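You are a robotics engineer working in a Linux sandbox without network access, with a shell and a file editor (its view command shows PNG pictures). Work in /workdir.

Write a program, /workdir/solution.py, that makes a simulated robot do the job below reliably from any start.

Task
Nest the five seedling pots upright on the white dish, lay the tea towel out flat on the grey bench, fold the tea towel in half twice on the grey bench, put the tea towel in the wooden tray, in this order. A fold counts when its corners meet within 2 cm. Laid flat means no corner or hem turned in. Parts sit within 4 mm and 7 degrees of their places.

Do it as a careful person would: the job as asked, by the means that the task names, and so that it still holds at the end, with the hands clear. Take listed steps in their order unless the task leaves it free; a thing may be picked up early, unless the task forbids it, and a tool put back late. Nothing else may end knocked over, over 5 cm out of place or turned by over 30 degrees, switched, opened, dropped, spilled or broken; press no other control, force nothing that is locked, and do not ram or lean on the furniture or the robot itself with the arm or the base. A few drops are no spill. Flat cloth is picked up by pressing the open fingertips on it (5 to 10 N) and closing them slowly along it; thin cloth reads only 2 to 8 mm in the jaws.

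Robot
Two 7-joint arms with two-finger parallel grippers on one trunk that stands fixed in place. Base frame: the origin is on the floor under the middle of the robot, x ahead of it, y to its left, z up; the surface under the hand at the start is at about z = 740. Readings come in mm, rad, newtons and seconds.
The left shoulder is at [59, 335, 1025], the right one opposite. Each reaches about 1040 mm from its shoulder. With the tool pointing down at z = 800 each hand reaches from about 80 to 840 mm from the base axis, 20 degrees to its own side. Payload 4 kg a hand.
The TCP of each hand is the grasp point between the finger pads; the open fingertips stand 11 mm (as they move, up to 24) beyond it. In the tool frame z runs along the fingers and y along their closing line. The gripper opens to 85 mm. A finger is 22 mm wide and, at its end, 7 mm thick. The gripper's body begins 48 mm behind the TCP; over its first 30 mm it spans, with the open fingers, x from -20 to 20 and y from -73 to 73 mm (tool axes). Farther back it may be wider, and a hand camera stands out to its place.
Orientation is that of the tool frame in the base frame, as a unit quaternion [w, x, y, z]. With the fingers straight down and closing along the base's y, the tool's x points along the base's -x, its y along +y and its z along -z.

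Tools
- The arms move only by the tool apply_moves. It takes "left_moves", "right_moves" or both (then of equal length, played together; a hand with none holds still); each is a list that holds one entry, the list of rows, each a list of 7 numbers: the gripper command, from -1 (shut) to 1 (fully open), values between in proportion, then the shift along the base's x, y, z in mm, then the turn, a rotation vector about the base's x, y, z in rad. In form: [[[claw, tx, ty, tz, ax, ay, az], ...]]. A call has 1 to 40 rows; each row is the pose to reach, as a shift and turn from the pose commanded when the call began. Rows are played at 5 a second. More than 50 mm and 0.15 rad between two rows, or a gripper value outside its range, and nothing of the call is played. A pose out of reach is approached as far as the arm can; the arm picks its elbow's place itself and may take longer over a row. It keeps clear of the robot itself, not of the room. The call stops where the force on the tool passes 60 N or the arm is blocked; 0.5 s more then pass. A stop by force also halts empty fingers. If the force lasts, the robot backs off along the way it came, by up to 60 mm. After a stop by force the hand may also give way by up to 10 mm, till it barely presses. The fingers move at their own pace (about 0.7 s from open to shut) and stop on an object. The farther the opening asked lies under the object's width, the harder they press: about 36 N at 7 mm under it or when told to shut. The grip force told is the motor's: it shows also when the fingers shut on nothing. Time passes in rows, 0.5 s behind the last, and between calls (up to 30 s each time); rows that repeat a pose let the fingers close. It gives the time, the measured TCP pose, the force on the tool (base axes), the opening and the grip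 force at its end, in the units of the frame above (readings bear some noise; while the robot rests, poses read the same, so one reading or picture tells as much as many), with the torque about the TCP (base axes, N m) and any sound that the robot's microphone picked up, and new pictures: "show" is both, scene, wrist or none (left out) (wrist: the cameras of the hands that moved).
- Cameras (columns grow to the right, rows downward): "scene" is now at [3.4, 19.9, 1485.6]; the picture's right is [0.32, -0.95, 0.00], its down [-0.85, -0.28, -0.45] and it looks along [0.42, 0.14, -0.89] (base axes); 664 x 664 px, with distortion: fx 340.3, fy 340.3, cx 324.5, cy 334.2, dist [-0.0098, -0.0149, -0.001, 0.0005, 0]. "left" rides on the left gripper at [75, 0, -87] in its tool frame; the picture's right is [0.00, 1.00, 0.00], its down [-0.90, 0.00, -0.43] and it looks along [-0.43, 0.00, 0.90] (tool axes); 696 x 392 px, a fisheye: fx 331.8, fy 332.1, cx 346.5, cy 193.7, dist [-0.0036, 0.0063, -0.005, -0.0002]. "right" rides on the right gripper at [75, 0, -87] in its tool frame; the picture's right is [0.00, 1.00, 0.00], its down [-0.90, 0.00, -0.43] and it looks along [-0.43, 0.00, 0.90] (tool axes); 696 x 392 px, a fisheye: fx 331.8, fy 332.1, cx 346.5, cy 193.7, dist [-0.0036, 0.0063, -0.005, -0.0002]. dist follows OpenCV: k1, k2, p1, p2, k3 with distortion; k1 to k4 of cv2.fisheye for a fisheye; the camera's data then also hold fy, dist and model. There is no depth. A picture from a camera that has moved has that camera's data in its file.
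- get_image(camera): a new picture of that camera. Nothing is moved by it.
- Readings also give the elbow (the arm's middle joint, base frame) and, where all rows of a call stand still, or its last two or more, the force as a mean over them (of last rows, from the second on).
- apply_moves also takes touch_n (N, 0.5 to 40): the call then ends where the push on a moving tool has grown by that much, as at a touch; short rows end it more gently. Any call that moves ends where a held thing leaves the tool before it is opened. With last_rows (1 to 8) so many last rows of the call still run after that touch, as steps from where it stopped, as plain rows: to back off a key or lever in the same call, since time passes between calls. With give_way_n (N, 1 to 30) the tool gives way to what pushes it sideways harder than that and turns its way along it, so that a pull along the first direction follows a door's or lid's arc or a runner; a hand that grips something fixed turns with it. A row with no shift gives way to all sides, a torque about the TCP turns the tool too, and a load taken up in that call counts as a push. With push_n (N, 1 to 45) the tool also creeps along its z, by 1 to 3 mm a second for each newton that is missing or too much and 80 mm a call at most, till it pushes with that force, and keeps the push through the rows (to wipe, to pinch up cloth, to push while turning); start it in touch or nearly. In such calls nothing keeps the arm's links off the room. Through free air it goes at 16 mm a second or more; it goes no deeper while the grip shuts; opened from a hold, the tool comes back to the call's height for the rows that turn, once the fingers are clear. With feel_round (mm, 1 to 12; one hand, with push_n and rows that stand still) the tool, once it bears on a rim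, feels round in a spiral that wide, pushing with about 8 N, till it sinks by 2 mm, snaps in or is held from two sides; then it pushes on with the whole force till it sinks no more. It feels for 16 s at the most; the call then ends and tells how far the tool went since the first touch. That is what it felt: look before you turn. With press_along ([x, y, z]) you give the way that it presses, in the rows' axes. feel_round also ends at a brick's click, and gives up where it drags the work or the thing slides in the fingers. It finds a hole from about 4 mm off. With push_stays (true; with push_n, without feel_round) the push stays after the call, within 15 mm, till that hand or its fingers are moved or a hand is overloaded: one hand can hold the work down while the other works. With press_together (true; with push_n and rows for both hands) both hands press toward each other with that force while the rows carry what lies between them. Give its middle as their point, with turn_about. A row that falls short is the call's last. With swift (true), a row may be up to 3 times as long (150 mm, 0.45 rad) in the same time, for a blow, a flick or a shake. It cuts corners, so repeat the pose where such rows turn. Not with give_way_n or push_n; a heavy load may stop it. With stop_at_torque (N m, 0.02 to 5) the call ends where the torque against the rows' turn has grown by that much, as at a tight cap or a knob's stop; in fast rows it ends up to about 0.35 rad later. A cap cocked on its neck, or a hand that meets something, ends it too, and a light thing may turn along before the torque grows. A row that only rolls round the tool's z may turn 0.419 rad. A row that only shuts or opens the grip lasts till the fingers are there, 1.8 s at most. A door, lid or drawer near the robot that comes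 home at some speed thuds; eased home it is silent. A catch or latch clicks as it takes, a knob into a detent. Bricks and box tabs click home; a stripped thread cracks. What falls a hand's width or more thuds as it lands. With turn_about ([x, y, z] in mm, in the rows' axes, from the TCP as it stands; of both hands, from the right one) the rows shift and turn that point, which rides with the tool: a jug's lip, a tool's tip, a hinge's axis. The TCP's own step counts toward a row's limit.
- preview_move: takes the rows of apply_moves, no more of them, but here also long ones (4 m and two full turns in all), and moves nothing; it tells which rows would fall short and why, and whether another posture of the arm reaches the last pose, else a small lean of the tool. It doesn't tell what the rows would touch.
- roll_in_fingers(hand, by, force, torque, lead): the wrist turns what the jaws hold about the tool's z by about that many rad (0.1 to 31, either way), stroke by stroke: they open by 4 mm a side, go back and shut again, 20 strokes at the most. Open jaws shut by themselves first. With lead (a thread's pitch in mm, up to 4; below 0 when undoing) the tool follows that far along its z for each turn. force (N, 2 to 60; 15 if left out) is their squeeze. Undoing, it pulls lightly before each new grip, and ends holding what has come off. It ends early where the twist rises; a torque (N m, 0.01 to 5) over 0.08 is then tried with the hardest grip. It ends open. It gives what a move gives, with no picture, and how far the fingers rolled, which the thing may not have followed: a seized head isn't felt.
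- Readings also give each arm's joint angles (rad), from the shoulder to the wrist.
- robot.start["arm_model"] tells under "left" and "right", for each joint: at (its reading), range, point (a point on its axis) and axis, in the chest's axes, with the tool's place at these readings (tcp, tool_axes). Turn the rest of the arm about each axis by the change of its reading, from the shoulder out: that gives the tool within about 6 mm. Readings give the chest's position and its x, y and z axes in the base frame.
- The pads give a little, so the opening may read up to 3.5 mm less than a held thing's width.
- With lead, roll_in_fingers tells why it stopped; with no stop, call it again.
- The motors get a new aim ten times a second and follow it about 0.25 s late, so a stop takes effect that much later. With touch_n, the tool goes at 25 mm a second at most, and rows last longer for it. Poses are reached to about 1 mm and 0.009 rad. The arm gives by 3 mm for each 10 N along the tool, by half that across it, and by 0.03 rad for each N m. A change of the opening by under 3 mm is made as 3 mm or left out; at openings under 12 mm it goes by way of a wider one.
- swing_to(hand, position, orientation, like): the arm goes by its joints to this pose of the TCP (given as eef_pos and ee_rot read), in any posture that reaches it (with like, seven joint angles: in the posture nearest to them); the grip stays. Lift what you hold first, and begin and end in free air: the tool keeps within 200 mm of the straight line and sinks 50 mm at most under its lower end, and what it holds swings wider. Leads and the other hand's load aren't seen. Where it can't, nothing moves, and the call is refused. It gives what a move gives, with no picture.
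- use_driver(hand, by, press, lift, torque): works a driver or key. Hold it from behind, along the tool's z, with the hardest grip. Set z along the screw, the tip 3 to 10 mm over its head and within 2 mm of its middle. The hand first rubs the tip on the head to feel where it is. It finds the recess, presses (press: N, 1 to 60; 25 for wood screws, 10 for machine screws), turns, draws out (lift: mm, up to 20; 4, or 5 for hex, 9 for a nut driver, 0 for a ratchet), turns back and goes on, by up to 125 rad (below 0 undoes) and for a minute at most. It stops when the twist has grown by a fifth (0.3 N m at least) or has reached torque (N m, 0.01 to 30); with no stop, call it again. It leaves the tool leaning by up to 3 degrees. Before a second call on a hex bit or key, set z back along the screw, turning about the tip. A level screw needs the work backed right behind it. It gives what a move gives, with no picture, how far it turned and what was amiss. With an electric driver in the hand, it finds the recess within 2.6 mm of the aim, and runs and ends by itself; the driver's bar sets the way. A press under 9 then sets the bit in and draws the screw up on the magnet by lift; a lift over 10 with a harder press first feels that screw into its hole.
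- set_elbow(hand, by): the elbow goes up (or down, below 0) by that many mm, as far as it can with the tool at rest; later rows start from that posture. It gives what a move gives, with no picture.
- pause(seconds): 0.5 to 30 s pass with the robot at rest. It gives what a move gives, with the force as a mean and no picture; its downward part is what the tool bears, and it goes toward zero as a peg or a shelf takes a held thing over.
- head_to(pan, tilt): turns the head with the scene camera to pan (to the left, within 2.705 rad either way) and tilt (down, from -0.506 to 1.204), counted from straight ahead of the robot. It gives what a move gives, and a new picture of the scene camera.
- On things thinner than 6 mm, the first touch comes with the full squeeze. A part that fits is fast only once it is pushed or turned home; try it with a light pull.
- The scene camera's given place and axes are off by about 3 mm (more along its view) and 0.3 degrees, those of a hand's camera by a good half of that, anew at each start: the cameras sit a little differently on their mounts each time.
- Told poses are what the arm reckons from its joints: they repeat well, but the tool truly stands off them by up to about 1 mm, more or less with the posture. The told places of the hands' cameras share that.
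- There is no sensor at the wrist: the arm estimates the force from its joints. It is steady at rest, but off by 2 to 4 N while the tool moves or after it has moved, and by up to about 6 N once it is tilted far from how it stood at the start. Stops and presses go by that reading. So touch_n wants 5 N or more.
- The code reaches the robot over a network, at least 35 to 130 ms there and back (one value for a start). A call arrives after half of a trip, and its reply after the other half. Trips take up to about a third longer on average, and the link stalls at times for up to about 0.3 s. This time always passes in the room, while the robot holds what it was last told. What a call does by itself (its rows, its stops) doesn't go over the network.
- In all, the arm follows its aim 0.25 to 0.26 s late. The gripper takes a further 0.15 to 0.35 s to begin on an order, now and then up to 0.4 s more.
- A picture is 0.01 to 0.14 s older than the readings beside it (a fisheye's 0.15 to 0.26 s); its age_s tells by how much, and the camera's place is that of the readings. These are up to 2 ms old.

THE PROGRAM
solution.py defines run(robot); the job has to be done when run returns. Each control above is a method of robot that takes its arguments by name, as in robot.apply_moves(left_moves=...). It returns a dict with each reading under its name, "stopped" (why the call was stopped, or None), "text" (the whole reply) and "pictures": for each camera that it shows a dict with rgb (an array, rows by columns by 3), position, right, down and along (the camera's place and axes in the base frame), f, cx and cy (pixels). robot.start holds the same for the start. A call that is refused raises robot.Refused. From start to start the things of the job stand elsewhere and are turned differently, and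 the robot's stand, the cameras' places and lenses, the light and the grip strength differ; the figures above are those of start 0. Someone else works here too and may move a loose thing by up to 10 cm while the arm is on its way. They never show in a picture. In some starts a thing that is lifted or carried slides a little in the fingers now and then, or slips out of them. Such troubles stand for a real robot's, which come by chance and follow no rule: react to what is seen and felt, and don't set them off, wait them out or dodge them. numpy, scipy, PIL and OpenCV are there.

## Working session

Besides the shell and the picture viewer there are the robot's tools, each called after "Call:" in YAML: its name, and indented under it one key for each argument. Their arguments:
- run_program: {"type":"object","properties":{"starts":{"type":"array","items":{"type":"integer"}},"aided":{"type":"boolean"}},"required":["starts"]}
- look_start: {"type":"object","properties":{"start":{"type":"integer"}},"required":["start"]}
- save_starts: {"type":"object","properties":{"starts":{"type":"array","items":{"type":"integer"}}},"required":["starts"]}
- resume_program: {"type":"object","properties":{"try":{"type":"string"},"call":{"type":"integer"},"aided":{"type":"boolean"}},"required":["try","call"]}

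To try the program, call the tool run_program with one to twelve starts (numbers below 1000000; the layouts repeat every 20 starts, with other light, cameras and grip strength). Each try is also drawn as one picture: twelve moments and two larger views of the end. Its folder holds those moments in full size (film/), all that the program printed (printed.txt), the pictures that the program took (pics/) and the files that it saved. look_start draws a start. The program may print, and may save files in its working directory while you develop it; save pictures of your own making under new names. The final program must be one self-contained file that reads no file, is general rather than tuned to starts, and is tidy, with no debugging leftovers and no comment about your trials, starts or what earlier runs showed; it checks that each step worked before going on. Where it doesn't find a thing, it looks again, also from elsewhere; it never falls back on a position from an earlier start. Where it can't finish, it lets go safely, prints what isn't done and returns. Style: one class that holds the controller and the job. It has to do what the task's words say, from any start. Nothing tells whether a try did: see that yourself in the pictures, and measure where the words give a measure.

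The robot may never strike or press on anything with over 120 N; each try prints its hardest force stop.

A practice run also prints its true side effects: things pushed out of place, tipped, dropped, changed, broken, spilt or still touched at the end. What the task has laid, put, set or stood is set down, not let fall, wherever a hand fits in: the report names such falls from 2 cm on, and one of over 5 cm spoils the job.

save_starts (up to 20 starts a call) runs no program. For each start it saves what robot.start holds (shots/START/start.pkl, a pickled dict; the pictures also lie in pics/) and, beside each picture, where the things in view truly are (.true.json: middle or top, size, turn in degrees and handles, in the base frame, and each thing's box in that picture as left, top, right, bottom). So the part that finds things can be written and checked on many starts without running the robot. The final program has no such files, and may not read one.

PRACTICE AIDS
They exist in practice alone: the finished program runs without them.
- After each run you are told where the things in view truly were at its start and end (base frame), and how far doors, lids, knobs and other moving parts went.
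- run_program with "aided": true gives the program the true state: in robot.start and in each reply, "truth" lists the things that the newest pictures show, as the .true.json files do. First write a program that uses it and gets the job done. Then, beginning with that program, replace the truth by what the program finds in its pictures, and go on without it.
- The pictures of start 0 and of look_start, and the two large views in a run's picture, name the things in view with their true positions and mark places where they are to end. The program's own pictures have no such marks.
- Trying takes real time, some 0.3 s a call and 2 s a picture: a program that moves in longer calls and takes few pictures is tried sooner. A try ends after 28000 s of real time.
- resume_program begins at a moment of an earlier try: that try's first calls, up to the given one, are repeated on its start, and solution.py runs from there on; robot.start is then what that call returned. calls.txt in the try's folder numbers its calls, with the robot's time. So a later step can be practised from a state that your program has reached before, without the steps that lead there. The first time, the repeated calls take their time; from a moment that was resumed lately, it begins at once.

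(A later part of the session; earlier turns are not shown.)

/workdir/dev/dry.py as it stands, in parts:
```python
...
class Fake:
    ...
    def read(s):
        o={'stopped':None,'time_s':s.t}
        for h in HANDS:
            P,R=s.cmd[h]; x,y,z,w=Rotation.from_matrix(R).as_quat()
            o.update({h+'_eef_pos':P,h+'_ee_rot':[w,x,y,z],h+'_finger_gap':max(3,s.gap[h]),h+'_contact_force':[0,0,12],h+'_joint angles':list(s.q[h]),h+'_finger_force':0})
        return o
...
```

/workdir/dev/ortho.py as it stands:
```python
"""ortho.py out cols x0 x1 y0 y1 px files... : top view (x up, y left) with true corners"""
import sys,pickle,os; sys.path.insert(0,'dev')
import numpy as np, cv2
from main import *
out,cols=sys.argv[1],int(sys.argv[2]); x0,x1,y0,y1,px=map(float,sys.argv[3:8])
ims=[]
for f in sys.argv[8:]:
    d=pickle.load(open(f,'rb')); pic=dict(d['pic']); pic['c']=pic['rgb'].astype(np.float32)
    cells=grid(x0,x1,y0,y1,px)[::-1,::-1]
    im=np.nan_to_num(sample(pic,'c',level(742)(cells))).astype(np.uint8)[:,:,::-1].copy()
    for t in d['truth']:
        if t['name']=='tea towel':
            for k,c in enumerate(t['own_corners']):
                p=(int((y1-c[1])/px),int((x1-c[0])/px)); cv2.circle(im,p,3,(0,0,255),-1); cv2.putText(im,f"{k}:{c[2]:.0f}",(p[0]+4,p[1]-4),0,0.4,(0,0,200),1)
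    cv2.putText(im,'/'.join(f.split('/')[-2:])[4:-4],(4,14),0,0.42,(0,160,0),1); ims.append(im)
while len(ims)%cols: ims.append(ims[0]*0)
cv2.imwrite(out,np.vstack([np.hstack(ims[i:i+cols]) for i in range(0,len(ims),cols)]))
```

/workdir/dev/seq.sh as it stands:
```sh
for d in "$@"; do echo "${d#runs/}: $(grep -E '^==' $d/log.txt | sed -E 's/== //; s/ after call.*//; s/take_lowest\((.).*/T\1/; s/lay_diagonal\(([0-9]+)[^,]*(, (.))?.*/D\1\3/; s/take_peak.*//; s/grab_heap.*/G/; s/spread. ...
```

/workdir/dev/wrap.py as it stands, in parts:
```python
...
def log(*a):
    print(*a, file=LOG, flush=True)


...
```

Call:
run_program:
  starts: [60,62,63,64,65,68,69,71,72,73,75,79]
  aided: true

```text
start 60: the program ran to its end; ended at 736 s after 395 calls; force stops 0; side effects: none; picture: runs/022_start60/film.png
truly, at the start (base frame, mm): white dish middle [507.0, 508.0, 746.0], turned -81.0 degrees; seedling pot middle [267.0, 610.0, 768.0], turned -66.0 degrees; seedling pot middle [284.0, 511.0, 768.0], turned -86.0 degrees; seedling pot middle [355.0, 600.0, 768.0], turned -85.0 degrees; seedling pot middle [400.0, 497.0, 768.0], turned -69.0 degrees; seedling pot middle [490.0, 595.0, 768.0], turned -90.0 degrees; tea towel middle [448.0, 157.0, 766.0], its own corners [[466.0, 305.0, 741.0], [388.0, 157.0, 743.0], [527.0, 68.0, 741.0], [435.0, 153.0, 816.0]], 20% lying open; grey bench top [580.0, 180.0, 740.0], turned 90.0 degrees; linen tray top [392.0, -193.0, 746.0], turned -81.0 degrees; wooden tray middle [392.0, -193.0, 755.0], turned -81.0 degrees
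truly, at the end (base frame, mm): white dish middle [507.0, 508.0, 746.0], turned -81.0 degrees; seedling pot middle [267.0, 610.0, 768.0], turned -66.0 degrees; seedling pot middle [299.0, 536.0, 768.0], turned -69.0 degrees; seedling pot middle [355.0, 600.0, 768.0], turned -85.0 degrees; seedling pot middle [400.0, 497.0, 768.0], turned -69.0 degrees; seedling pot middle [490.0, 595.0, 768.0], turned -90.0 degrees; tea towel middle [492.0, 211.0, 759.0], its own corners [[430.0, 224.0, 741.0], [568.0, 264.0, 741.0], [558.0, 170.0, 741.0], [348.0, 189.0, 741.0]], 21% lying open; grey bench top [580.0, 180.0, 740.0], turned 90.0 degrees; linen tray top [392.0, -193.0, 746.0], turned -81.0 degrees
Starting the towel again: what the hand held slipped out
Starting the towel again: a corner of the towel does not show
Starting the towel again: a corner of the towel does not show
   job.work()
    ~~~~~~~~^^
  File "solution.py", line 1066, in work
    self.handle_towel()
    ~~~~~~~~~~~~~~~~~^^
  File "solution.py", line 1059, in handle_towel
    self.let_go()
    ~~~~~~~~~~~^^
  File "solution.py", line 1200, in let_go
    raise RuntimeError("enough")
RuntimeError: enough

start 62: the program ran to its end; ended at 870 s after 495 calls; force stops 0; side effects: none; picture: runs/022_start62/film.png
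truly, at the start (base frame, mm): white dish middle [516.0, 462.0, 746.0], turned -72.0 degrees; seedling pot middle [278.0, 589.0, 768.0], turned -87.0 degrees; seedling pot middle [291.0, 503.0, 768.0], turned -110.0 degrees; seedling pot middle [407.0, 607.0, 768.0], turned -84.0 degrees; seedling pot middle [382.0, 470.0, 768.0], turned -76.0 degrees; seedling pot middle [490.0, 595.0, 768.0], turned -90.0 degrees; tea towel middle [448.0, 157.0, 766.0], its own corners [[466.0, 305.0, 741.0], [388.0, 156.0, 743.0], [527.0, 67.0, 741.0], [435.0, 152.0, 816.0]], 20% lying open; grey bench top [580.0, 180.0, 740.0], turned 90.0 degrees; linen tray top [477.0, -170.0, 746.0], turned -72.0 degrees; wooden tray middle [477.0, -170.0, 755.0], turned -72.0 degrees; yellow t-shirt middle [808.0, 74.0, 772.0], its own corners (two of the hem, then the upper outer ends) [[729.0, 70.0, 741.0], [801.0, 78.0, 741.0], [857.0, -24.0, 741.0], [753.0, 151.0, 741.0]], the middle of its top edge [892.0, 52.0, 745.0], 20% lying open
truly, at the end (base frame, mm): white dish middle [516.0, 462.0, 746.0], turned -72.0 degrees; seedling pot middle [278.0, 589.0, 768.0], turned -87.0 degrees; seedling pot middle [315.0, 521.0, 768.0], turned -102.0 degrees; seedling pot middle [407.0, 607.0, 768.0], turned -84.0 degrees; seedling pot middle [382.0, 470.0, 768.0], turned -76.0 degrees; seedling pot middle [490.0, 595.0, 768.0], turned -90.0 degrees; tea towel middle [472.0, -171.0, 750.0], its own corners [[539.0, -43.0, 753.0], [541.0, -44.0, 749.0], [544.0, -51.0, 752.0], [523.0, -45.0, 762.0]], 26% lying open; grey bench top [580.0, 180.0, 740.0], turned 90.0 degrees; linen tray top [477.0, -171.0, 746.0], turned -72.0 degrees
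Starting the towel again: done
Starting the towel again: done
   job.work()
    ~~~~~~~~^^
  File "solution.py", line 1066, in work
    self.handle_towel()
    ~~~~~~~~~~~~~~~~~^^
  File "solution.py", line 1059, in handle_towel
    self.let_go()
    ~~~~~~~~~~~^^
  File "solution.py", line 1200, in let_go
    raise RuntimeError("enough")
RuntimeError: enough

start 63: the program ran to its end; ended at 846 s after 438 calls; force stops 0; side effects: none; picture: runs/022_start63/film.png
truly, at the start (base frame, mm): white dish middle [514.0, 488.0, 746.0], turned -100.0 degrees; seedling pot middle [300.0, 631.0, 768.0], turned -81.0 degrees; seedling pot middle [278.0, 513.0, 768.0], turned -97.0 degrees; seedling pot middle [401.0, 613.0, 768.0], turned -110.0 degrees; seedling pot middle [380.0, 501.0, 768.0], turned -79.0 degrees; seedling pot middle [483.0, 583.0, 768.0], turned -88.0 degrees; tea towel middle [448.0, 157.0, 766.0], its own corners [[466.0, 305.0, 741.0], [388.0, 156.0, 743.0], [527.0, 67.0, 741.0], [435.0, 152.0, 816.0]], 20% lying open; grey bench top [580.0, 180.0, 740.0], turned 90.0 degrees; linen tray top [470.0, -206.0, 746.0], turned -68.0 degrees; wooden tray middle [470.0, -206.0, 755.0], turned -68.0 degrees
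truly, at the end (base frame, mm): white dish middle [514.0, 488.0, 746.0], turned -100.0 degrees; seedling pot middle [316.0, 612.0, 764.0], turned -108.0 degrees; seedling pot middle [289.0, 531.0, 768.0], turned -69.0 degrees; seedling pot middle [410.0, 611.0, 768.0], turned -102.0 degrees; seedling pot middle [380.0, 501.0, 768.0], turned -79.0 degrees; seedling pot middle [483.0, 583.0, 768.0], turned -88.0 degrees; tea towel middle [400.0, 176.0, 742.0], its own corners [[583.0, -22.0, 741.0], [215.0, 55.0, 742.0], [269.0, 372.0, 750.0], [660.0, 312.0, 742.0]], 89% lying open; grey bench top [580.0, 180.0, 740.0], turned 90.0 degrees; linen tray top [470.0, -206.0, 746.0], turned -68.0 degrees; wooden tray middle [470.0, -206.0, 755.0], turned -68.0 degrees
Starting the towel again: what the hand held slipped out
Starting the towel again: what the hand held slipped out
Starting the towel again: a pose is out of reach
   job.work()
    ~~~~~~~~^^
  File "solution.py", line 1066, in work
    self.handle_towel()
    ~~~~~~~~~~~~~~~~~^^
  File "solution.py", line 1059, in handle_towel
    self.let_go()
    ~~~~~~~~~~~^^
  File "solution.py", line 1200, in let_go
    raise RuntimeError("enough")
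RuntimeError: enough

start 64: the program ran to its end; ended at 691 s after 373 calls; force stops 0; side effects: none; picture: runs/022_start64/film.png
truly, at the start (base frame, mm): white dish middle [510.0, 474.0, 746.0], turned -116.0 degrees; seedling pot middle [275.0, 618.0, 768.0], turned -79.0 degrees; seedling pot middle [281.0, 508.0, 768.0], turned -96.0 degrees; seedling pot middle [380.0, 598.0, 768.0], turned -64.0 degrees; seedling pot middle [407.0, 503.0, 768.0], turned -88.0 degrees; seedling pot middle [480.0, 590.0, 768.0], turned -127.0 degrees; tea towel middle [448.0, 157.0, 766.0], its own corners [[466.0, 305.0, 741.0], [388.0, 157.0, 743.0], [527.0, 68.0, 741.0], [435.0, 153.0, 816.0]], 20% lying open; grey bench top [580.0, 180.0, 740.0], turned 90.0 degrees; linen tray top [414.0, -221.0, 746.0], turned -112.0 degrees; wooden tray middle [414.0, -221.0, 755.0], turned -112.0 degrees
truly, at the end (base frame, mm): white dish middle [510.0, 474.0, 746.0], turned -116.0 degrees; seedling pot middle [275.0, 618.0, 768.0], turned -79.0 degrees; seedling pot middle [300.0, 546.0, 768.0], turned -108.0 degrees; seedling pot middle [380.0, 598.0, 768.0], turned -64.0 degrees; seedling pot middle [407.0, 503.0, 768.0], turned -88.0 degrees; seedling pot middle [480.0, 590.0, 768.0], turned -127.0 degrees; tea towel middle [453.0, 192.0, 741.0], its own corners [[702.0, 15.0, 741.0], [226.0, 53.0, 759.0], [207.0, 362.0, 741.0], [701.0, 363.0, 741.0]], 99% lying open; grey bench top [580.0, 180.0, 740.0], turned 90.0 degrees; linen tray top [414.0, -221.0, 746.0], turned -112.0 degrees; wooden tray middle [414.0, -221.0, 755.0], turned -112.0 degrees
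Starting the towel again: what the hand held slipped out
Starting the towel again: the towel does not lie flat
   job.work()
    ~~~~~~~~^^
  File "solution.py", line 1066, in work
    self.handle_towel()
    ~~~~~~~~~~~~~~~~~^^
  File "solution.py", line 1059, in handle_towel
    self.let_go()
    ~~~~~~~~~~~^^
  File "solution.py", line 1200, in let_go
    raise RuntimeError("enough")
RuntimeError: enough

start 65: the program ran to its end; ended at 845 s after 474 calls; force stops 0; side effects: none; picture: runs/022_start65/film.png
truly, at the start (base frame, mm): white dish middle [511.0, 482.0, 746.0], turned -87.0 degrees; seedling pot middle [256.0, 610.0, 768.0], turned -114.0 degrees; seedling pot middle [295.0, 487.0, 768.0], turned -73.0 degrees; seedling pot middle [370.0, 604.0, 768.0], turned -112.0 degrees; seedling pot middle [393.0, 500.0, 768.0], turned -87.0 degrees; seedling pot middle [485.0, 598.0, 768.0], turned -94.0 degrees; tea towel middle [448.0, 157.0, 766.0], its own corners [[466.0, 305.0, 741.0], [388.0, 157.0, 743.0], [527.0, 68.0, 741.0], [435.0, 153.0, 816.0]], 20% lying open; grey bench top [580.0, 180.0, 740.0], turned 90.0 degrees; linen tray top [456.0, -225.0, 746.0], turned -89.0 degrees; wooden tray middle [456.0, -225.0, 755.0], turned -89.0 degrees
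truly, at the end (base frame, mm): white dish middle [511.0, 482.0, 746.0], turned -87.0 degrees; seedling pot middle [256.0, 610.0, 768.0], turned -114.0 degrees; seedling pot middle [331.0, 494.0, 768.0], turned -79.0 degrees; seedling pot middle [370.0, 604.0, 768.0], turned -112.0 degrees; seedling pot middle [393.0, 500.0, 768.0], turned -87.0 degrees; seedling pot middle [485.0, 598.0, 768.0], turned -94.0 degrees; tea towel middle [450.0, 172.0, 741.0], its own corners [[202.0, 8.0, 748.0], [693.0, -8.0, 741.0], [699.0, 338.0, 741.0], [204.0, 349.0, 741.0]], 100% lying open; grey bench top [580.0, 180.0, 740.0], turned 90.0 degrees; linen tray top [456.0, -225.0, 746.0], turned -89.0 degrees; wooden tray middle [456.0, -225.0, 755.0], turned -89.0 degrees
Starting the towel again: a corner of the towel does not show
Starting the towel again: what the hand held slipped out
Starting the towel again: a corner of the towel does not show
Starting the towel again: the towel does not lie flat
   job.work()
    ~~~~~~~~^^
  File "solution.py", line 1066, in work
    self.handle_towel()
    ~~~~~~~~~~~~~~~~~^^
  File "solution.py", line 1059, in handle_towel
    self.let_go()
    ~~~~~~~~~~~^^
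  File "solution.py", line 1200, in let_go
    raise RuntimeError("enough")
RuntimeError: enough

start 68: the program ran to its end; ended at 931 s after 491 calls; force stops 0; side effects: none; picture: runs/022_start68/film.png
truly, at the start (base frame, mm): white dish middle [498.0, 548.0, 746.0], turned -69.0 degrees; seedling pot middle [262.0, 690.0, 768.0], turned -88.0 degrees; seedling pot middle [289.0, 597.0, 768.0], turned -92.0 degrees; seedling pot middle [373.0, 691.0, 768.0], turned -118.0 degrees; seedling pot middle [387.0, 593.0, 768.0], turned -86.0 degrees; seedling pot middle [487.0, 679.0, 768.0], turned -88.0 degrees; tea towel middle [448.0, 257.0, 766.0], its own corners [[466.0, 405.0, 741.0], [388.0, 257.0, 743.0], [527.0, 168.0, 741.0], [435.0, 253.0, 816.0]], 20% lying open; grey bench top [580.0, 280.0, 740.0], turned 90.0 degrees; linen tray top [422.0, -31.0, 746.0], turned -75.0 degrees; wooden tray middle [422.0, -31.0, 755.0], turned -75.0 degrees
truly, at the end (base frame, mm): white dish middle [498.0, 548.0, 746.0], turned -69.0 degrees; seedling pot middle [262.0, 690.0, 768.0], turned -88.0 degrees; seedling pot middle [289.0, 597.0, 768.0], turned -92.0 degrees; seedling pot middle [373.0, 691.0, 768.0], turned -118.0 degrees; seedling pot middle [387.0, 593.0, 768.0], turned -86.0 degrees; seedling pot middle [487.0, 679.0, 768.0], turned -88.0 degrees; tea towel middle [432.0, -43.0, 753.0], its own corners [[527.0, 69.0, 750.0], [538.0, 35.0, 747.0], [517.0, 69.0, 759.0], [518.0, 68.0, 749.0]], 25% lying open; grey bench top [580.0, 280.0, 740.0], turned 90.0 degrees; linen tray top [422.0, -33.0, 746.0], turned -75.0 degrees
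Starting the towel again: a pose is out of reach
Starting the towel again: a corner of the towel does not show
Starting the towel again: what the hand held slipped out
   job.work()
    ~~~~~~~~^^
  File "solution.py", line 1066, in work
    self.handle_towel()
    ~~~~~~~~~~~~~~~~~^^
  File "solution.py", line 1059, in handle_towel
    self.let_go()
    ~~~~~~~~~~~^^
  File "solution.py", line 1200, in let_go
    raise RuntimeError("enough")
RuntimeError: enough

start 69: the program ran to its end; ended at 857 s after 463 calls; force stops 0; side effects: none; picture: runs/022_start69/film.png
truly, at the start (base frame, mm): white dish middle [508.0, 472.0, 746.0], turned -96.0 degrees; seedling pot middle [272.0, 582.0, 768.0], turned -109.0 degrees; seedling pot middle [290.0, 500.0, 768.0], turned -90.0 degrees; seedling pot middle [376.0, 601.0, 768.0], turned -86.0 degrees; seedling pot middle [377.0, 475.0, 768.0], turned -80.0 degrees; seedling pot middle [480.0, 599.0, 768.0], turned -95.0 degrees; tea towel middle [448.0, 157.0, 766.0], its own corners [[466.0, 305.0, 741.0], [388.0, 157.0, 743.0], [527.0, 68.0, 741.0], [435.0, 153.0, 816.0]], 20% lying open; grey bench top [580.0, 180.0, 740.0], turned 90.0 degrees; linen tray top [414.0, -227.0, 746.0], turned -103.0 degrees; wooden tray middle [414.0, -227.0, 755.0], turned -103.0 degrees; yellow t-shirt middle [808.0, 75.0, 772.0], its own corners (two of the hem, then the upper outer ends) [[729.0, 70.0, 741.0], [801.0, 79.0, 741.0], [857.0, -24.0, 741.0], [753.0, 151.0, 741.0]], the middle of its top edge [892.0, 52.0, 745.0], 20% lying open
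truly, at the end (base frame, mm): white dish middle [508.0, 472.0, 746.0], turned -96.0 degrees; seedling pot middle [272.0, 582.0, 768.0], turned -109.0 degrees; seedling pot middle [319.0, 521.0, 768.0], turned -88.0 degrees; seedling pot middle [376.0, 601.0, 768.0], turned -86.0 degrees; seedling pot middle [377.0, 475.0, 768.0], turned -80.0 degrees; seedling pot middle [480.0, 599.0, 768.0], turned -95.0 degrees; tea towel middle [452.0, 179.0, 741.0], its own corners [[697.0, 347.0, 744.0], [211.0, 346.0, 741.0], [199.0, 12.0, 741.0], [694.0, 2.0, 743.0]], 99% lying open; grey bench top [580.0, 180.0, 740.0], turned 90.0 degrees; linen tray top [414.0, -227.0, 746.0], turned -103.0 degrees; wooden tray middle [414.0, -227.0, 755.0], turned -103.0 degrees
Starting the towel again: a corner of the towel does not show
Starting the towel again: what the hand held slipped out
Starting the towel again: the towel does not lie flat
   job.work()
    ~~~~~~~~^^
  File "solution.py", line 1066, in work
    self.handle_towel()
    ~~~~~~~~~~~~~~~~~^^
  File "solution.py", line 1059, in handle_towel
    self.let_go()
    ~~~~~~~~~~~^^
  File "solution.py", line 1200, in let_go
    raise RuntimeError("enough")
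RuntimeError: enough

start 71: the program ran to its end; ended at 802 s after 436 calls; force stops 0; side effects: none; picture: runs/022_start71/film.png
truly, at the start (base frame, mm): white dish middle [511.0, 464.0, 746.0], turned -113.0 degrees; seedling pot middle [294.0, 610.0, 768.0], turned -65.0 degrees; seedling pot middle [287.0, 516.0, 768.0], turned -103.0 degrees; seedling pot middle [413.0, 623.0, 768.0], turned -96.0 degrees; seedling pot middle [381.0, 491.0, 768.0], turned -104.0 degrees; seedling pot middle [490.0, 595.0, 768.0], turned -90.0 degrees; tea towel middle [448.0, 157.0, 766.0], its own corners [[466.0, 305.0, 741.0], [388.0, 157.0, 743.0], [527.0, 68.0, 741.0], [435.0, 153.0, 816.0]], 20% lying open; grey bench top [580.0, 180.0, 740.0], turned 90.0 degrees; linen tray top [454.0, -157.0, 746.0], turned -114.0 degrees; wooden tray middle [454.0, -157.0, 755.0], turned -114.0 degrees
truly, at the end (base frame, mm): white dish middle [511.0, 464.0, 746.0], turned -113.0 degrees; seedling pot middle [294.0, 610.0, 768.0], turned -65.0 degrees; seedling pot middle [298.0, 536.0, 768.0], turned -85.0 degrees; seedling pot middle [413.0, 623.0, 768.0], turned -96.0 degrees; seedling pot middle [381.0, 491.0, 768.0], turned -104.0 degrees; seedling pot middle [490.0, 595.0, 768.0], turned -90.0 degrees; tea towel middle [452.0, -137.0, 750.0], its own corners [[586.0, -95.0, 764.0], [588.0, -119.0, 764.0], [593.0, -133.0, 747.0], [583.0, -94.0, 756.0]], 28% lying open; grey bench top [580.0, 180.0, 740.0], turned 90.0 degrees; linen tray top [454.0, -157.0, 746.0], turned -114.0 degrees
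Starting the towel again: a corner of the towel does not show
Starting the towel again: a corner of the towel does not show
Starting the towel again: what the hand held slipped out
   job.work()
    ~~~~~~~~^^
  File "solution.py", line 1066, in work
    self.handle_towel()
    ~~~~~~~~~~~~~~~~~^^
  File "solution.py", line 1059, in handle_towel
    self.let_go()
    ~~~~~~~~~~~^^
  File "solution.py", line 1200, in let_go
    raise RuntimeError("enough")
RuntimeError: enough

start 72: the program ran to its end; ended at 676 s after 363 calls; force stops 0; side effects: none; picture: runs/022_start72/film.png
truly, at the start (base frame, mm): white dish middle [508.0, 472.0, 746.0], turned -90.0 degrees; seedling pot middle [308.0, 633.0, 768.0], turned -78.0 degrees; seedling pot middle [280.0, 522.0, 768.0], turned -65.0 degrees; seedling pot middle [401.0, 580.0, 768.0], turned -93.0 degrees; seedling pot middle [405.0, 486.0, 768.0], turned -83.0 degrees; seedling pot middle [492.0, 583.0, 768.0], turned -102.0 degrees; tea towel middle [448.0, 157.0, 766.0], its own corners [[466.0, 305.0, 741.0], [388.0, 157.0, 743.0], [527.0, 68.0, 741.0], [435.0, 153.0, 816.0]], 20% lying open; grey bench top [580.0, 180.0, 740.0], turned 90.0 degrees; linen tray top [489.0, -127.0, 746.0], turned -79.0 degrees; wooden tray middle [489.0, -127.0, 755.0], turned -79.0 degrees
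truly, at the end (base frame, mm): white dish middle [508.0, 472.0, 746.0], turned -90.0 degrees; seedling pot middle [308.0, 633.0, 768.0], turned -78.0 degrees; seedling pot middle [284.0, 531.0, 768.0], turned -47.0 degrees; seedling pot middle [401.0, 580.0, 768.0], turned -93.0 degrees; seedling pot middle [405.0, 486.0, 768.0], turned -83.0 degrees; seedling pot middle [492.0, 583.0, 768.0], turned -102.0 degrees; tea towel middle [472.0, 200.0, 742.0], its own corners [[250.0, 5.0, 749.0], [716.0, 59.0, 741.0], [694.0, 393.0, 741.0], [206.0, 343.0, 741.0]], 98% lying open; grey bench top [580.0, 180.0, 740.0], turned 90.0 degrees; linen tray top [489.0, -127.0, 746.0], turned -79.0 degrees
Starting the towel again: what the hand held slipped out
Starting the towel again: the towel does not lie flat
   job.work()
    ~~~~~~~~^^
  File "solution.py", line 1066, in work
    self.handle_towel()
    ~~~~~~~~~~~~~~~~~^^
  File "solution.py", line 1059, in handle_towel
    self.let_go()
    ~~~~~~~~~~~^^
  File "solution.py", line 1200, in let_go
    raise RuntimeError("enough")
RuntimeError: enough

start 73: the program ran to its end; ended at 607 s after 326 calls; force stops 0; side effects: none; picture: runs/022_start73/film.png
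truly, at the start (base frame, mm): white dish middle [507.0, 463.0, 746.0], turned -71.0 degrees; seedling pot middle [268.0, 620.0, 768.0], turned -99.0 degrees; seedling pot middle [285.0, 520.0, 768.0], turned -97.0 degrees; seedling pot middle [380.0, 618.0, 768.0], turned -111.0 degrees; seedling pot middle [387.0, 501.0, 768.0], turned -69.0 degrees; seedling pot middle [483.0, 595.0, 768.0], turned -84.0 degrees; tea towel middle [448.0, 157.0, 766.0], its own corners [[466.0, 305.0, 741.0], [388.0, 156.0, 743.0], [527.0, 67.0, 741.0], [435.0, 152.0, 816.0]], 20% lying open; grey bench top [580.0, 180.0, 740.0], turned 90.0 degrees; linen tray top [454.0, -138.0, 746.0], turned -74.0 degrees; wooden tray middle [454.0, -138.0, 755.0], turned -74.0 degrees
truly, at the end (base frame, mm): white dish middle [507.0, 463.0, 746.0], turned -71.0 degrees; seedling pot middle [268.0, 620.0, 768.0], turned -99.0 degrees; seedling pot middle [291.0, 530.0, 768.0], turned -82.0 degrees; seedling pot middle [380.0, 618.0, 768.0], turned -111.0 degrees; seedling pot middle [387.0, 501.0, 768.0], turned -69.0 degrees; seedling pot middle [483.0, 595.0, 768.0], turned -84.0 degrees; tea towel middle [500.0, 187.0, 760.0], its own corners [[360.0, 221.0, 741.0], [518.0, 275.0, 747.0], [548.0, 117.0, 744.0], [467.0, 257.0, 762.0]], 19% lying open; grey bench top [580.0, 180.0, 740.0], turned 90.0 degrees; linen tray top [454.0, -138.0, 746.0], turned -74.0 degrees
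Starting the towel again: a corner of the towel does not show
Starting the towel again: what the hand held slipped out
Starting the towel again: a corner of the towel does not show
   job.work()
    ~~~~~~~~^^
  File "solution.py", line 1066, in work
    self.handle_towel()
    ~~~~~~~~~~~~~~~~~^^
  File "solution.py", line 1059, in handle_towel
    self.let_go()
    ~~~~~~~~~~~^^
  File "solution.py", line 1200, in let_go
    raise RuntimeError("enough")
RuntimeError: enough

start 75: the program ran to its end; ended at 861 s after 476 calls; force stops 0; side effects: none; picture: runs/022_start75/film.png
truly, at the start (base frame, mm): white dish middle [509.0, 488.0, 746.0], turned -78.0 degrees; seedling pot middle [255.0, 600.0, 768.0], turned -74.0 degrees; seedling pot middle [280.0, 487.0, 768.0], turned -97.0 degrees; seedling pot middle [369.0, 623.0, 768.0], turned -97.0 degrees; seedling pot middle [392.0, 496.0, 768.0], turned -85.0 degrees; seedling pot middle [481.0, 583.0, 768.0], turned -94.0 degrees; tea towel middle [448.0, 157.0, 766.0], its own corners [[466.0, 305.0, 741.0], [388.0, 156.0, 743.0], [527.0, 67.0, 741.0], [435.0, 152.0, 816.0]], 20% lying open; grey bench top [580.0, 180.0, 740.0], turned 90.0 degrees; linen tray top [487.0, -132.0, 746.0], turned -91.0 degrees; wooden tray middle [487.0, -132.0, 755.0], turned -91.0 degrees
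truly, at the end (base frame, mm): white dish middle [509.0, 488.0, 746.0], turned -78.0 degrees; seedling pot middle [255.0, 600.0, 768.0], turned -74.0 degrees; seedling pot middle [311.0, 525.0, 764.0], turned -84.0 degrees; seedling pot middle [369.0, 623.0, 768.0], turned -97.0 degrees; seedling pot middle [392.0, 496.0, 768.0], turned -85.0 degrees; seedling pot middle [481.0, 583.0, 768.0], turned -94.0 degrees; tea towel middle [483.0, -128.0, 751.0], its own corners [[601.0, -33.0, 754.0], [603.0, -36.0, 747.0], [590.0, -43.0, 759.0], [576.0, -38.0, 759.0]], 26% lying open; grey bench top [580.0, 180.0, 740.0], turned 90.0 degrees; linen tray top [487.0, -132.0, 746.0], turned -91.0 degrees
Starting the towel again: what the hand held slipped out
Starting the towel again: what the hand held slipped out
   job.work()
    ~~~~~~~~^^
  File "solution.py", line 1066, in work
    self.handle_towel()
    ~~~~~~~~~~~~~~~~~^^
  File "solution.py", line 1059, in handle_towel
    self.let_go()
    ~~~~~~~~~~~^^
  File "solution.py", line 1200, in let_go
    raise RuntimeError("enough")
RuntimeError: enough

start 79: the program ran to its end; ended at 695 s after 364 calls; force stops 0; side effects: none; picture: runs/022_start79/film.png
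truly, at the start (base frame, mm): white dish middle [506.0, 475.0, 746.0], turned -85.0 degrees; seedling pot middle [276.0, 634.0, 768.0], turned -127.0 degrees; seedling pot middle [279.0, 493.0, 768.0], turned -100.0 degrees; seedling pot middle [389.0, 590.0, 768.0], turned -86.0 degrees; seedling pot middle [414.0, 478.0, 768.0], turned -83.0 degrees; seedling pot middle [480.0, 592.0, 768.0], turned -93.0 degrees; tea towel middle [448.0, 157.0, 766.0], its own corners [[466.0, 305.0, 741.0], [388.0, 156.0, 743.0], [527.0, 67.0, 741.0], [435.0, 152.0, 816.0]], 20% lying open; grey bench top [580.0, 180.0, 740.0], turned 90.0 degrees; linen tray top [420.0, -229.0, 746.0], turned -116.0 degrees; wooden tray middle [420.0, -229.0, 755.0], turned -116.0 degrees
truly, at the end (base frame, mm): white dish middle [506.0, 475.0, 746.0], turned -85.0 degrees; seedling pot middle [276.0, 634.0, 768.0], turned -127.0 degrees; seedling pot middle [310.0, 517.0, 764.0], turned -59.0 degrees; seedling pot middle [389.0, 590.0, 768.0], turned -86.0 degrees; seedling pot middle [414.0, 478.0, 768.0], turned -83.0 degrees; seedling pot middle [480.0, 592.0, 768.0], turned -93.0 degrees; tea towel middle [448.0, 194.0, 741.0], its own corners [[687.0, 9.0, 741.0], [191.0, 37.0, 744.0], [208.0, 380.0, 741.0], [679.0, 334.0, 741.0]], 100% lying open; grey bench top [580.0, 180.0, 740.0], turned 90.0 degrees; linen tray top [420.0, -229.0, 746.0], turned -116.0 degrees; wooden tray middle [420.0, -229.0, 755.0], turned -116.0 degrees
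Starting the towel again: what the hand held slipped out
Starting the towel again: the towel does not lie flat
   job.work()
    ~~~~~~~~^^
  File "solution.py", line 1066, in work
    self.handle_towel()
    ~~~~~~~~~~~~~~~~~^^
  File "solution.py", line 1059, in handle_towel
    self.let_go()
    ~~~~~~~~~~~^^
  File "solution.py", line 1200, in let_go
    raise RuntimeError("enough")
RuntimeError: enough
```

```bash
cd /workdir; bash dev/seq.sh runs/022_* | cut -c1-330; grep -E "^RES|^SHUT|^OPEN|^CHECK False|^TROUBLE" runs/022_start*/log.txt | sed 's/runs.022_start//; s/.log.txt//' | cut -c1-220
```

```text
022_start60: G Tl Tr Tl D556l Tl D561r S F1 F2 ST [ what the hand held slipped out] G Tl Tr Tl D566l [ a corner of the towel does not show] G Tl Tr D568l [ a corner of the towel does not show] 
022_start62: G Tl Tr Tl D556l Tl D565r S F1 F2 ST [ done] G Tl Tr Tl D553l Tl D575r S F1 F2 ST [ done] 
022_start63: G Tl Tr D555l Tl D574r [ what the hand held slipped out] G Tl Tr D572l Tl D569r S F1 F2 ST [ what the hand held slipped out] G Tl Tr Tl D551l Tl D571r S [ a pose is out of reach] 
022_start64: G Tl Tr D574l Tl D579r S F1 F2 ST [ what the hand held slipped out] G Tl Tr Tl D586l Tl D536r S [ the towel does not lie flat] 
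022_start65: G Tl Tr D549l Tl D548r [ a corner of the towel does not show] G Tl Tr Tl D564l [ what the hand held slipped out] G Tl Tr Tl Tr D559l [ a corner of the towel does not show] G Tl Tr D562l Tl D579r S [ the towel does not lie flat] 
022_start68: G Tl Tr D568l Tl D581r S F1 F2 [ a pose is out of reach] G Tl Tr Tl D598l Tl D564r [ a corner of the towel does not show] G Tl Tr D568l Tl D575r S F1 F2 ST [ what the hand held slipped out] 
022_start69: G Tl Tr D588l [ a corner of the towel does not show] G Tl Tr D557l Tl D563r S F1 F2 ST [ what the hand held slipped out] G Tl Tr Tl Tr D531l Tl D588r S [ the towel does not lie flat] 
022_start71: G Tl Tr Tl D558l Tl D569r [ a corner of the towel does not show] G Tl Tr Tl D550l [ a corner of the towel does not show] G Tl Tr D566l Tl D560r S F1 F2 ST [ what the hand held slipped out] 
022_start72: G Tl Tr D553l Tl D576r S F1 F2 ST [ what the hand held slipped out] G Tl Tr Tl D554l Tl D578r S [ the towel does not lie flat] 
022_start73: G Tl Tr D562l [ a corner of the towel does not show] G Tl Tr D560l Tl D576r S [ what the hand held slipped out] G Tl Tr Tl D576l Tl D562r [ a corner of the towel does not show] 
022_start75: G Tl Tr D550l Tl D591r S F1 F2 ST [ what the hand held slipped out] G Tl Tr Tl D563l Tl D585r S F1 F2 ST [ what the hand held slipped out] 
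022_start79: G Tl Tr D558l Tl D592r S F1 F2 ST [ what the hand held slipped out] G Tl Tr Tl D581l Tl D620r S [ the towel does not lie flat] 
60:RES1 white False (5.0+2.0j, 2.0+0.0j) top (536.0+58.0j, 535.0+402.0j) pinch off 1.00
60:SHUT2 80 4.3 3.6 moved (4.0-37.0j, 5.0-36.0j, 5.0+36.0j, 3.0+37.0j)
60:RES2 80 11 spread 17.9 (0.0+0.0j, -4.0+5.0j, 0.0+3.0j, 4.0-11.0j) z [753. 743. 744. 741.] corner 127.0+78.2j crease 2.4-89.6j <-0.9
60:SHUT3 11 5.0 7.6 before (0.0+0.0j, -5.0+6.0j, 0.0+4.0j, 3.0-10.0j) moved (3.0-5.0j, 0.0-9.0j, 0.0+3.0j, 0.0+3.0j)
60:OPEN 11 83.2 83.5 before (0.0+0.0j, -9.0-5.6j, -11.7+15.1j, -3.6+14.8j) moved (-11.2+24.2j, -9.4+22.9j, -10.4+16.9j, -10.2+17.9j)
60:OPEN 11 83.2 82.8 before (0.0+0.0j, -6.2-7.1j, -9.9+7.7j, -1.6+8.4j) moved (0.0+0.0j, 0.0+0.0j, <80.5, 0.0+0.0j)
60:TROUBLE tighten_1014 what the hand held slipped out stopped in row 3 (right hand): the held thing left the tool; the commanded pose is now the measured one
62:RES1 white False (3.0+0.0j, 4.0-1.0j) top (536.0+56.0j, 536.0+402.0j) pinch off 1.75
62:SHUT2 80 4.9 4.3 moved (4.0-35.0j, 5.0-35.0j, 2.0+37.0j, 1.0+38.0j)
62:RES2 80 11 spread 13.6 (0.0+0.0j, -6.0+11.0j, -4.0+6.0j, -2.0-2.0j) z [753. 749. 741. 741.] corner 128.0+78.0j crease 4.5-88.2j <0.3
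62:SHUT3 11 6.8 8.9 before (0.0+0.0j, -6.0+11.0j, -4.0+6.0j, -2.0-2.0j) moved (3.0+2.0j, 3.0+2.0j, 3.0+2.0j, 3.0+2.0j)
62:OPEN 11 85.3 81.3 before (0.0+0.0j, -11.3+17.3j, -4.9+11.0j, -6.5+12.6j) moved (-8.7+18.6j, -9.7+15.7j, -9.1+17.6j, -9.4+16.7j)
62:OPEN 11 85.3 83.2 before (0.0+0.0j, -12.2+14.4j, -5.5+9.1j, -7.1+10.7j) moved (0.0+0.0j, 0.0+0.0j, <72.2, 0.0+0.0j)
62:RES3 80 11 spread 18.9 (0.0+0.0j, -12.2+14.4j, -5.2+10.1j, -7.1+10.7j) z [759. 753. 748. 747.] corner 108.9+95.2j crease 4.8-79.9j <9.9
62:RES1 white True (2.0-1.0j, 18.0+2.0j) top (535.0+56.0j, 534.0+401.0j) pinch off 3.25
62:SHUT2 68 5.1 3.5 moved (5.0-32.0j, 19.0-30.0j, 0.0+34.0j, 0.0+34.0j)
62:RES2 68 19 spread 15.6 (0.0+0.0j, -11.0+9.0j, -2.0+5.0j, 0.0-2.0j) z [748. 752. 745. 741.] corner 128.0+81.8j crease 6.9-84.4j <-0.9
62:SHUT3 19 8.1 11.6 before (0.0+0.0j, -10.0+10.0j, -2.0+6.0j, <-90.0) moved (5.0+3.0j, 4.0+2.0j, 4.0+2.0j, 4.0+2.0j)
62:OPEN 19 85.3 84.5 before (0.0+0.0j, -16.5+13.8j, -1.3+8.8j, 0.6+8.2j) moved (-9.3+19.9j, -10.9+18.3j, -10.3+20.2j, -10.6+19.2j)
62:OPEN 19 85.3 83.7 before (0.0+0.0j, -17.2+11.9j, -2.3+9.2j, -0.4+8.5j) moved (1.3+0.6j, <72.0, 1.3+0.6j, <-18.0)
62:RES3 68 19 spread 21.8 (0.0+0.0j, -18.1+12.2j, -2.3+9.2j, -0.7+7.6j) z [752. 762. 753. 749.] corner 106.7+96.3j crease 10.3-79.6j <11.6
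63:TROUBLE take_peak_807 what the hand held slipped out stopped in row 1 (right hand): the held thing left the tool; the commanded pose is now the measured one
63:RES1 white True (2.0-4.0j, -15.0-20.0j) top (536.0+56.0j, 516.0+387.0j) pinch off 3.00
63:SHUT2 80 4.0 4.5 moved (2.0-39.0j, 3.0-33.0j, -1.0+30.0j, -2.0+33.0j)
63:RES2 80 19 spread 29.8 (0.0+0.0j, 19.0+23.0j, 16.0+20.0j, 20.0+16.0j) z [761. 747. 742. 741.] corner 108.0+61.0j crease 2.4-88.0j <-0.8
63:TROUBLE stroke_675 what the hand held slipped out stopped in row 6 (right hand): the held thing left the tool; the commanded pose is now the measured one
64:RES1 white False (4.0+1.0j, <0.0) top (536.0+58.0j, 535.0+404.0j) pinch off -0.25
64:SHUT2 68 6.1 4.5 moved (4.0-31.0j, 4.0-31.0j, 6.0+36.0j, 8.0+48.0j)
64:RES2 68 11 spread 25.6 (0.0+0.0j, -3.0+6.0j, -8.0+17.0j, 1.0-7.0j) z [745. 744. 742. 741.] corner 127.0+84.2j crease 5.7-81.3j <3.2
64:SHUT3 11 12.8 6.4 before (0.0+0.0j, -3.0+6.0j, -8.0+17.0j, 1.0-7.0j) moved (0.0+4.0j, 1.0+4.0j, 1.0+2.0j, <0.0)
64:OPEN 11 85.1 83.5 before (0.0+0.0j, 0.8-1.8j, 14.8+0.7j, 13.5-24.7j) moved (0.2+2.2j, <112.4, <22.4, <112.4)
64:TROUBLE tighten_1014 what the hand held slipped out stopped in row 3 (right hand): the held thing left the tool; the commanded pose is now the measured one
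65:TROUBLE take_peak_807 what the hand held slipped out stopped in row 1 (left hand): the held thing left the tool; the commanded pose is now the measured one
68:RES1 white False (-2.0+2.0j, 2.0+1.0j) top (532.0+129.0j, 536.0+475.0j) pinch off 0.27
68:RES1 white True (3.0-1.0j, 2.0+0.0j) top (535.0+129.0j, 533.0+475.0j) pinch off 0.11
68:SHUT2 80 4.8 6.0 moved (4.0-38.0j, 5.0-38.0j, 1.0+35.0j, 1.0+36.0j)
68:RES2 80 11 spread 18.4 (0.0+0.0j, -9.0+16.0j, -3.0+15.0j, -3.0+11.0j) z [754. 745. 745. 741.] corner 131.0+66.9j crease 4.6-85.3j <-1.3
68:SHUT3 11 7.1 8.0 before (0.0+0.0j, -8.0+16.0j, -2.0+15.0j, -2.0+11.0j) moved (3.0+4.0j, 6.0-1.0j, 6.0-2.0j, 6.0-3.0j)
68:OPEN 11 82.8 83.6 before (0.0+0.0j, 1.4-2.4j, 10.4-3.7j, 11.3-40.1j) moved (-1.6+5.6j, -0.9+4.4j, -0.9+4.4j, 0.5+6.1j)
68:TROUBLE tighten_1014 what the hand held slipped out stopped in row 3 (right hand): the held thing left the tool; the commanded pose is now the measured one
69:RES1 white True (3.0+1.0j, 4.0+0.0j) top (536.0+58.0j, 534.0+404.0j) pinch off 0.25
69:SHUT2 80 6.9 3.3 moved (4.0-38.0j, 5.0-37.0j, -5.0+36.0j, -6.0+37.0j)
69:RES2 80 11 spread 34.7 (0.0+0.0j, -9.0+8.0j, -34.0+3.0j, -34.0-7.0j) z [746. 742. 742. 741.] corner 124.0+85.2j crease 1.1-85.2j <0.6
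69:SHUT3 11 5.1 12.0 before (0.0+0.0j, -10.0+8.0j, -34.0+3.0j, -35.0-7.0j) moved (3.0-1.0j, 2.0+4.0j, 1.0+5.0j, 2.0+4.0j)
69:OPEN 11 85.2 83.1 before (0.0+0.0j, -16.6+14.7j, -39.7-5.8j, -38.7-14.8j) moved (0.6+6.3j, -0.1+5.1j, -0.9+3.9j, -0.9+3.9j)
69:TROUBLE tighten_1014 what the hand held slipped out stopped in row 3 (right hand): the held thing left the tool; the commanded pose is now the measured one
71:RES1 white True (0.0-5.0j, 2.0-7.0j) top (535.0+59.0j, 535.0+404.0j) pinch off -2.00
71:SHUT2 68 9.2 10.0 moved (5.0-32.0j, 4.0-25.0j, -2.0+22.0j, 0.0+30.0j)
71:CHECK False the corners of the second fold do not meet quality 0.91 end 506.7+273.4j left (5.50, 20.5) right (1.50, 2.50)
71:RES2 68 19 spread 40.3 (0.0+0.0j, -7.0+23.0j, -16.0+22.0j, 0.0-15.0j) z [752. 743. 741. 741.] corner 137.0+77.0j crease 7.3-86.6j <-3.9
71:SHUT3 19 6.5 7.2 before (0.0+0.0j, -7.0+23.0j, -16.0+22.0j, 0.0-15.0j) moved (7.0-2.0j, 6.0+5.0j, 8.0+5.0j, 7.0+3.0j)
71:OPEN 19 83.5 81.1 before (0.0+0.0j, -14.5+29.7j, -15.8+30.2j, 10.2-12.9j) moved (-4.4+12.3j, <114.3, -1.3+0.5j, -4.4+12.3j)
71:OPEN 19 83.5 84.0 before (0.0+0.0j, -10.4+20.5j, -12.6+20.6j, 10.7-11.6j) moved (1.3-0.5j, 0.0+0.0j, <-155.7, <24.3)
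71:TROUBLE tighten_1014 what the hand held slipped out stopped in row 3 (right hand): the held thing left the tool; the commanded pose is now the measured one
72:RES1 white False (2.0+2.0j, 1.0+1.0j) top (535.0+56.0j, 534.0+402.0j) pinch off 1.75
72:SHUT2 68 6.1 4.5 moved (4.0-35.0j, 4.0-33.0j, -7.0+18.0j, -4.0+30.0j)
72:RES2 68 11 spread 39.4 (0.0+0.0j, -3.0+9.0j, -23.0+32.0j, -3.0-1.0j) z [756. 752. 741. 741.] corner 128.0+82.0j crease 7.2-75.5j <3.8
72:SHUT3 11 11.5 4.0 before (0.0+0.0j, -3.0+8.0j, -23.0+32.0j, -4.0-1.0j) moved (-1.0+6.0j, 0.0+6.0j, 1.0+5.0j, 0.0+5.0j)
72:OPEN 11 85.1 82.4 before (0.0+0.0j, -5.9+6.3j, -21.6+40.0j, -5.9-9.0j) moved (-1.4+8.4j, -0.2+4.1j, -0.6+2.2j, -0.6+2.2j)
72:OPEN 11 85.1 83.5 before (0.0+0.0j, -4.5+2.9j, -20.4+35.7j, -4.9-14.3j) moved (6.7-2.4j, 6.7-2.4j, 10.0-1.0j, 4.9-1.0j)
72:TROUBLE tighten_1014 what the hand held slipped out stopped in row 3 (right hand): the held thing left the tool; the commanded pose is now the measured one
73:TROUBLE hang_820 what the hand held slipped out stopped in row 3 (right hand): the held thing left the tool; the commanded pose is now the measured one
75:RES1 white False (1.0+3.0j, 6.0+2.0j) top (535.0+59.0j, 534.0+404.0j) pinch off 1.75
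75:SHUT2 80 6.0 4.4 moved (5.0-35.0j, 6.0-34.0j, 1.0+37.0j, 1.0+37.0j)
75:RES2 80 11 spread 18.0 (0.0+0.0j, -15.0+10.0j, -4.0+8.0j, -3.0-1.0j) z [751. 744. 742. 741.] corner 130.0+80.0j crease 3.8-86.5j <-1.1
75:SHUT3 11 8.1 8.8 before (0.0+0.0j, -15.0+10.0j, -4.0+8.0j, -3.0-1.0j) moved (3.0+0.0j, 2.0+0.0j, 3.0-1.0j, 2.0-1.0j)
75:OPEN 11 83.2 84.5 before (0.0+0.0j, -13.2+8.7j, 6.2-11.9j, -3.1+4.9j) moved (-2.2+8.0j, -2.1+7.0j, -1.1+6.0j, -2.1+6.0j)
75:OPEN 11 83.2 85.3 before (0.0+0.0j, -14.2+8.7j, 6.3-12.9j, -4.1+3.9j) moved (0.0+0.0j, 0.0+0.0j, <91.2, 0.0+0.0j)
75:TROUBLE tighten_1014 what the hand held slipped out stopped in row 3 (right hand): the held thing left the tool; the commanded pose is now the measured one
75:RES1 white True (5.0+1.0j, 5.0+7.0j) top (536.0+57.0j, 534.0+405.0j) pinch off 2.00
75:SHUT2 68 4.4 13.5 moved (5.0-33.0j, 6.0-32.0j, 6.0+33.0j, 5.0+42.0j)
75:RES2 68 19 spread 22.5 (0.0+0.0j, -9.0+4.0j, 11.0+2.0j, 10.0-8.0j) z [756. 753. 746. 741.] corner 128.0+81.8j crease 7.1-78.9j <-3.0
75:SHUT3 19 13.5 13.3 before (0.0+0.0j, -9.0+4.0j, 11.0+2.0j, 10.0-8.0j) moved (5.0+4.0j, 3.0+5.0j, 2.0+6.0j, 2.0+6.0j)
75:OPEN 19 83.2 84.5 before (0.0+0.0j, -16.2+9.7j, 7.7+15.2j, 9.8+11.2j) moved (-8.4+17.8j, -6.3+11.9j, -4.3+12.9j, -5.3+12.9j)
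75:TROUBLE tighten_1014 what the hand held slipped out stopped in row 3 (right hand): the held thing left the tool; the commanded pose is now the measured one
79:RES1 white False (0.0+0.0j, 5.0-1.0j) top (534.0+54.0j, 537.0+401.0j) pinch off 2.75
79:SHUT2 68 10.8 3.7 moved (3.0-31.0j, 4.0-31.0j, -3.0+27.0j, -3.0+27.0j)
79:RES2 68 19 spread 13.5 (0.0+0.0j, -9.0+10.0j, -6.0+9.0j, -6.0+9.0j) z [747. 746. 745. 745.] corner 127.0+89.2j crease 8.2-80.8j <1.5
79:SHUT3 19 10.8 8.1 before (0.0+0.0j, -10.0+11.0j, -7.0+10.0j, -7.0+10.0j) moved (4.0+3.0j, 4.0+4.0j, 4.0+4.0j, 4.0+4.0j)
79:OPEN 19 82.8 82.8 before (0.0+0.0j, -18.3+18.8j, -9.4-3.6j, -9.4-3.6j) moved (-13.0+28.2j, -13.4+22.4j, -12.1+26.4j, -12.1+26.4j)
79:TROUBLE tighten_1014 what the hand held slipped out stopped in row 3 (right hand): the held thing left the tool; the commanded pose is now the measured one
```

```bash
cd /workdir; python - <<'E'
import re,glob
fs=[]
for run in sorted(glob.glob('runs/022_*')):
    L=open(run+'/log.txt').read().splitlines()
    for i,l in enumerate(L):
        m=re.match(r'\s+(s\d+_take_peak_\d+_\w+)',l)
        if m:
            q=float(L[i+1].split(',')[-1].strip(' )'))
            if q<0.84: fs.append(f'{run}/{m[1]}.pkl'); print(run,m[1],q)
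open('/tmp/fs','w').write(' '.join(fs))
E
python dev/ortho.py /tmp/a.png 5 200 640 -60 520 1.9 $(cat /tmp/fs)
```

```text
runs/022_start60 s089_take_peak_806_left 0.36
runs/022_start60 s111_take_peak_806_left 0.5
runs/022_start65 s031_take_peak_806_right 0.34
runs/022_start65 s088_take_peak_806_left 0.61
runs/022_start68 s077_take_peak_806_right 0.68
runs/022_start69 s024_take_peak_806_left 0.49
runs/022_start71 s037_take_peak_806_right 0.75
runs/022_start71 s068_take_peak_806_left 0.61
runs/022_start73 s023_take_peak_806_left 0.5
runs/022_start73 s087_take_peak_806_right 0.15
```

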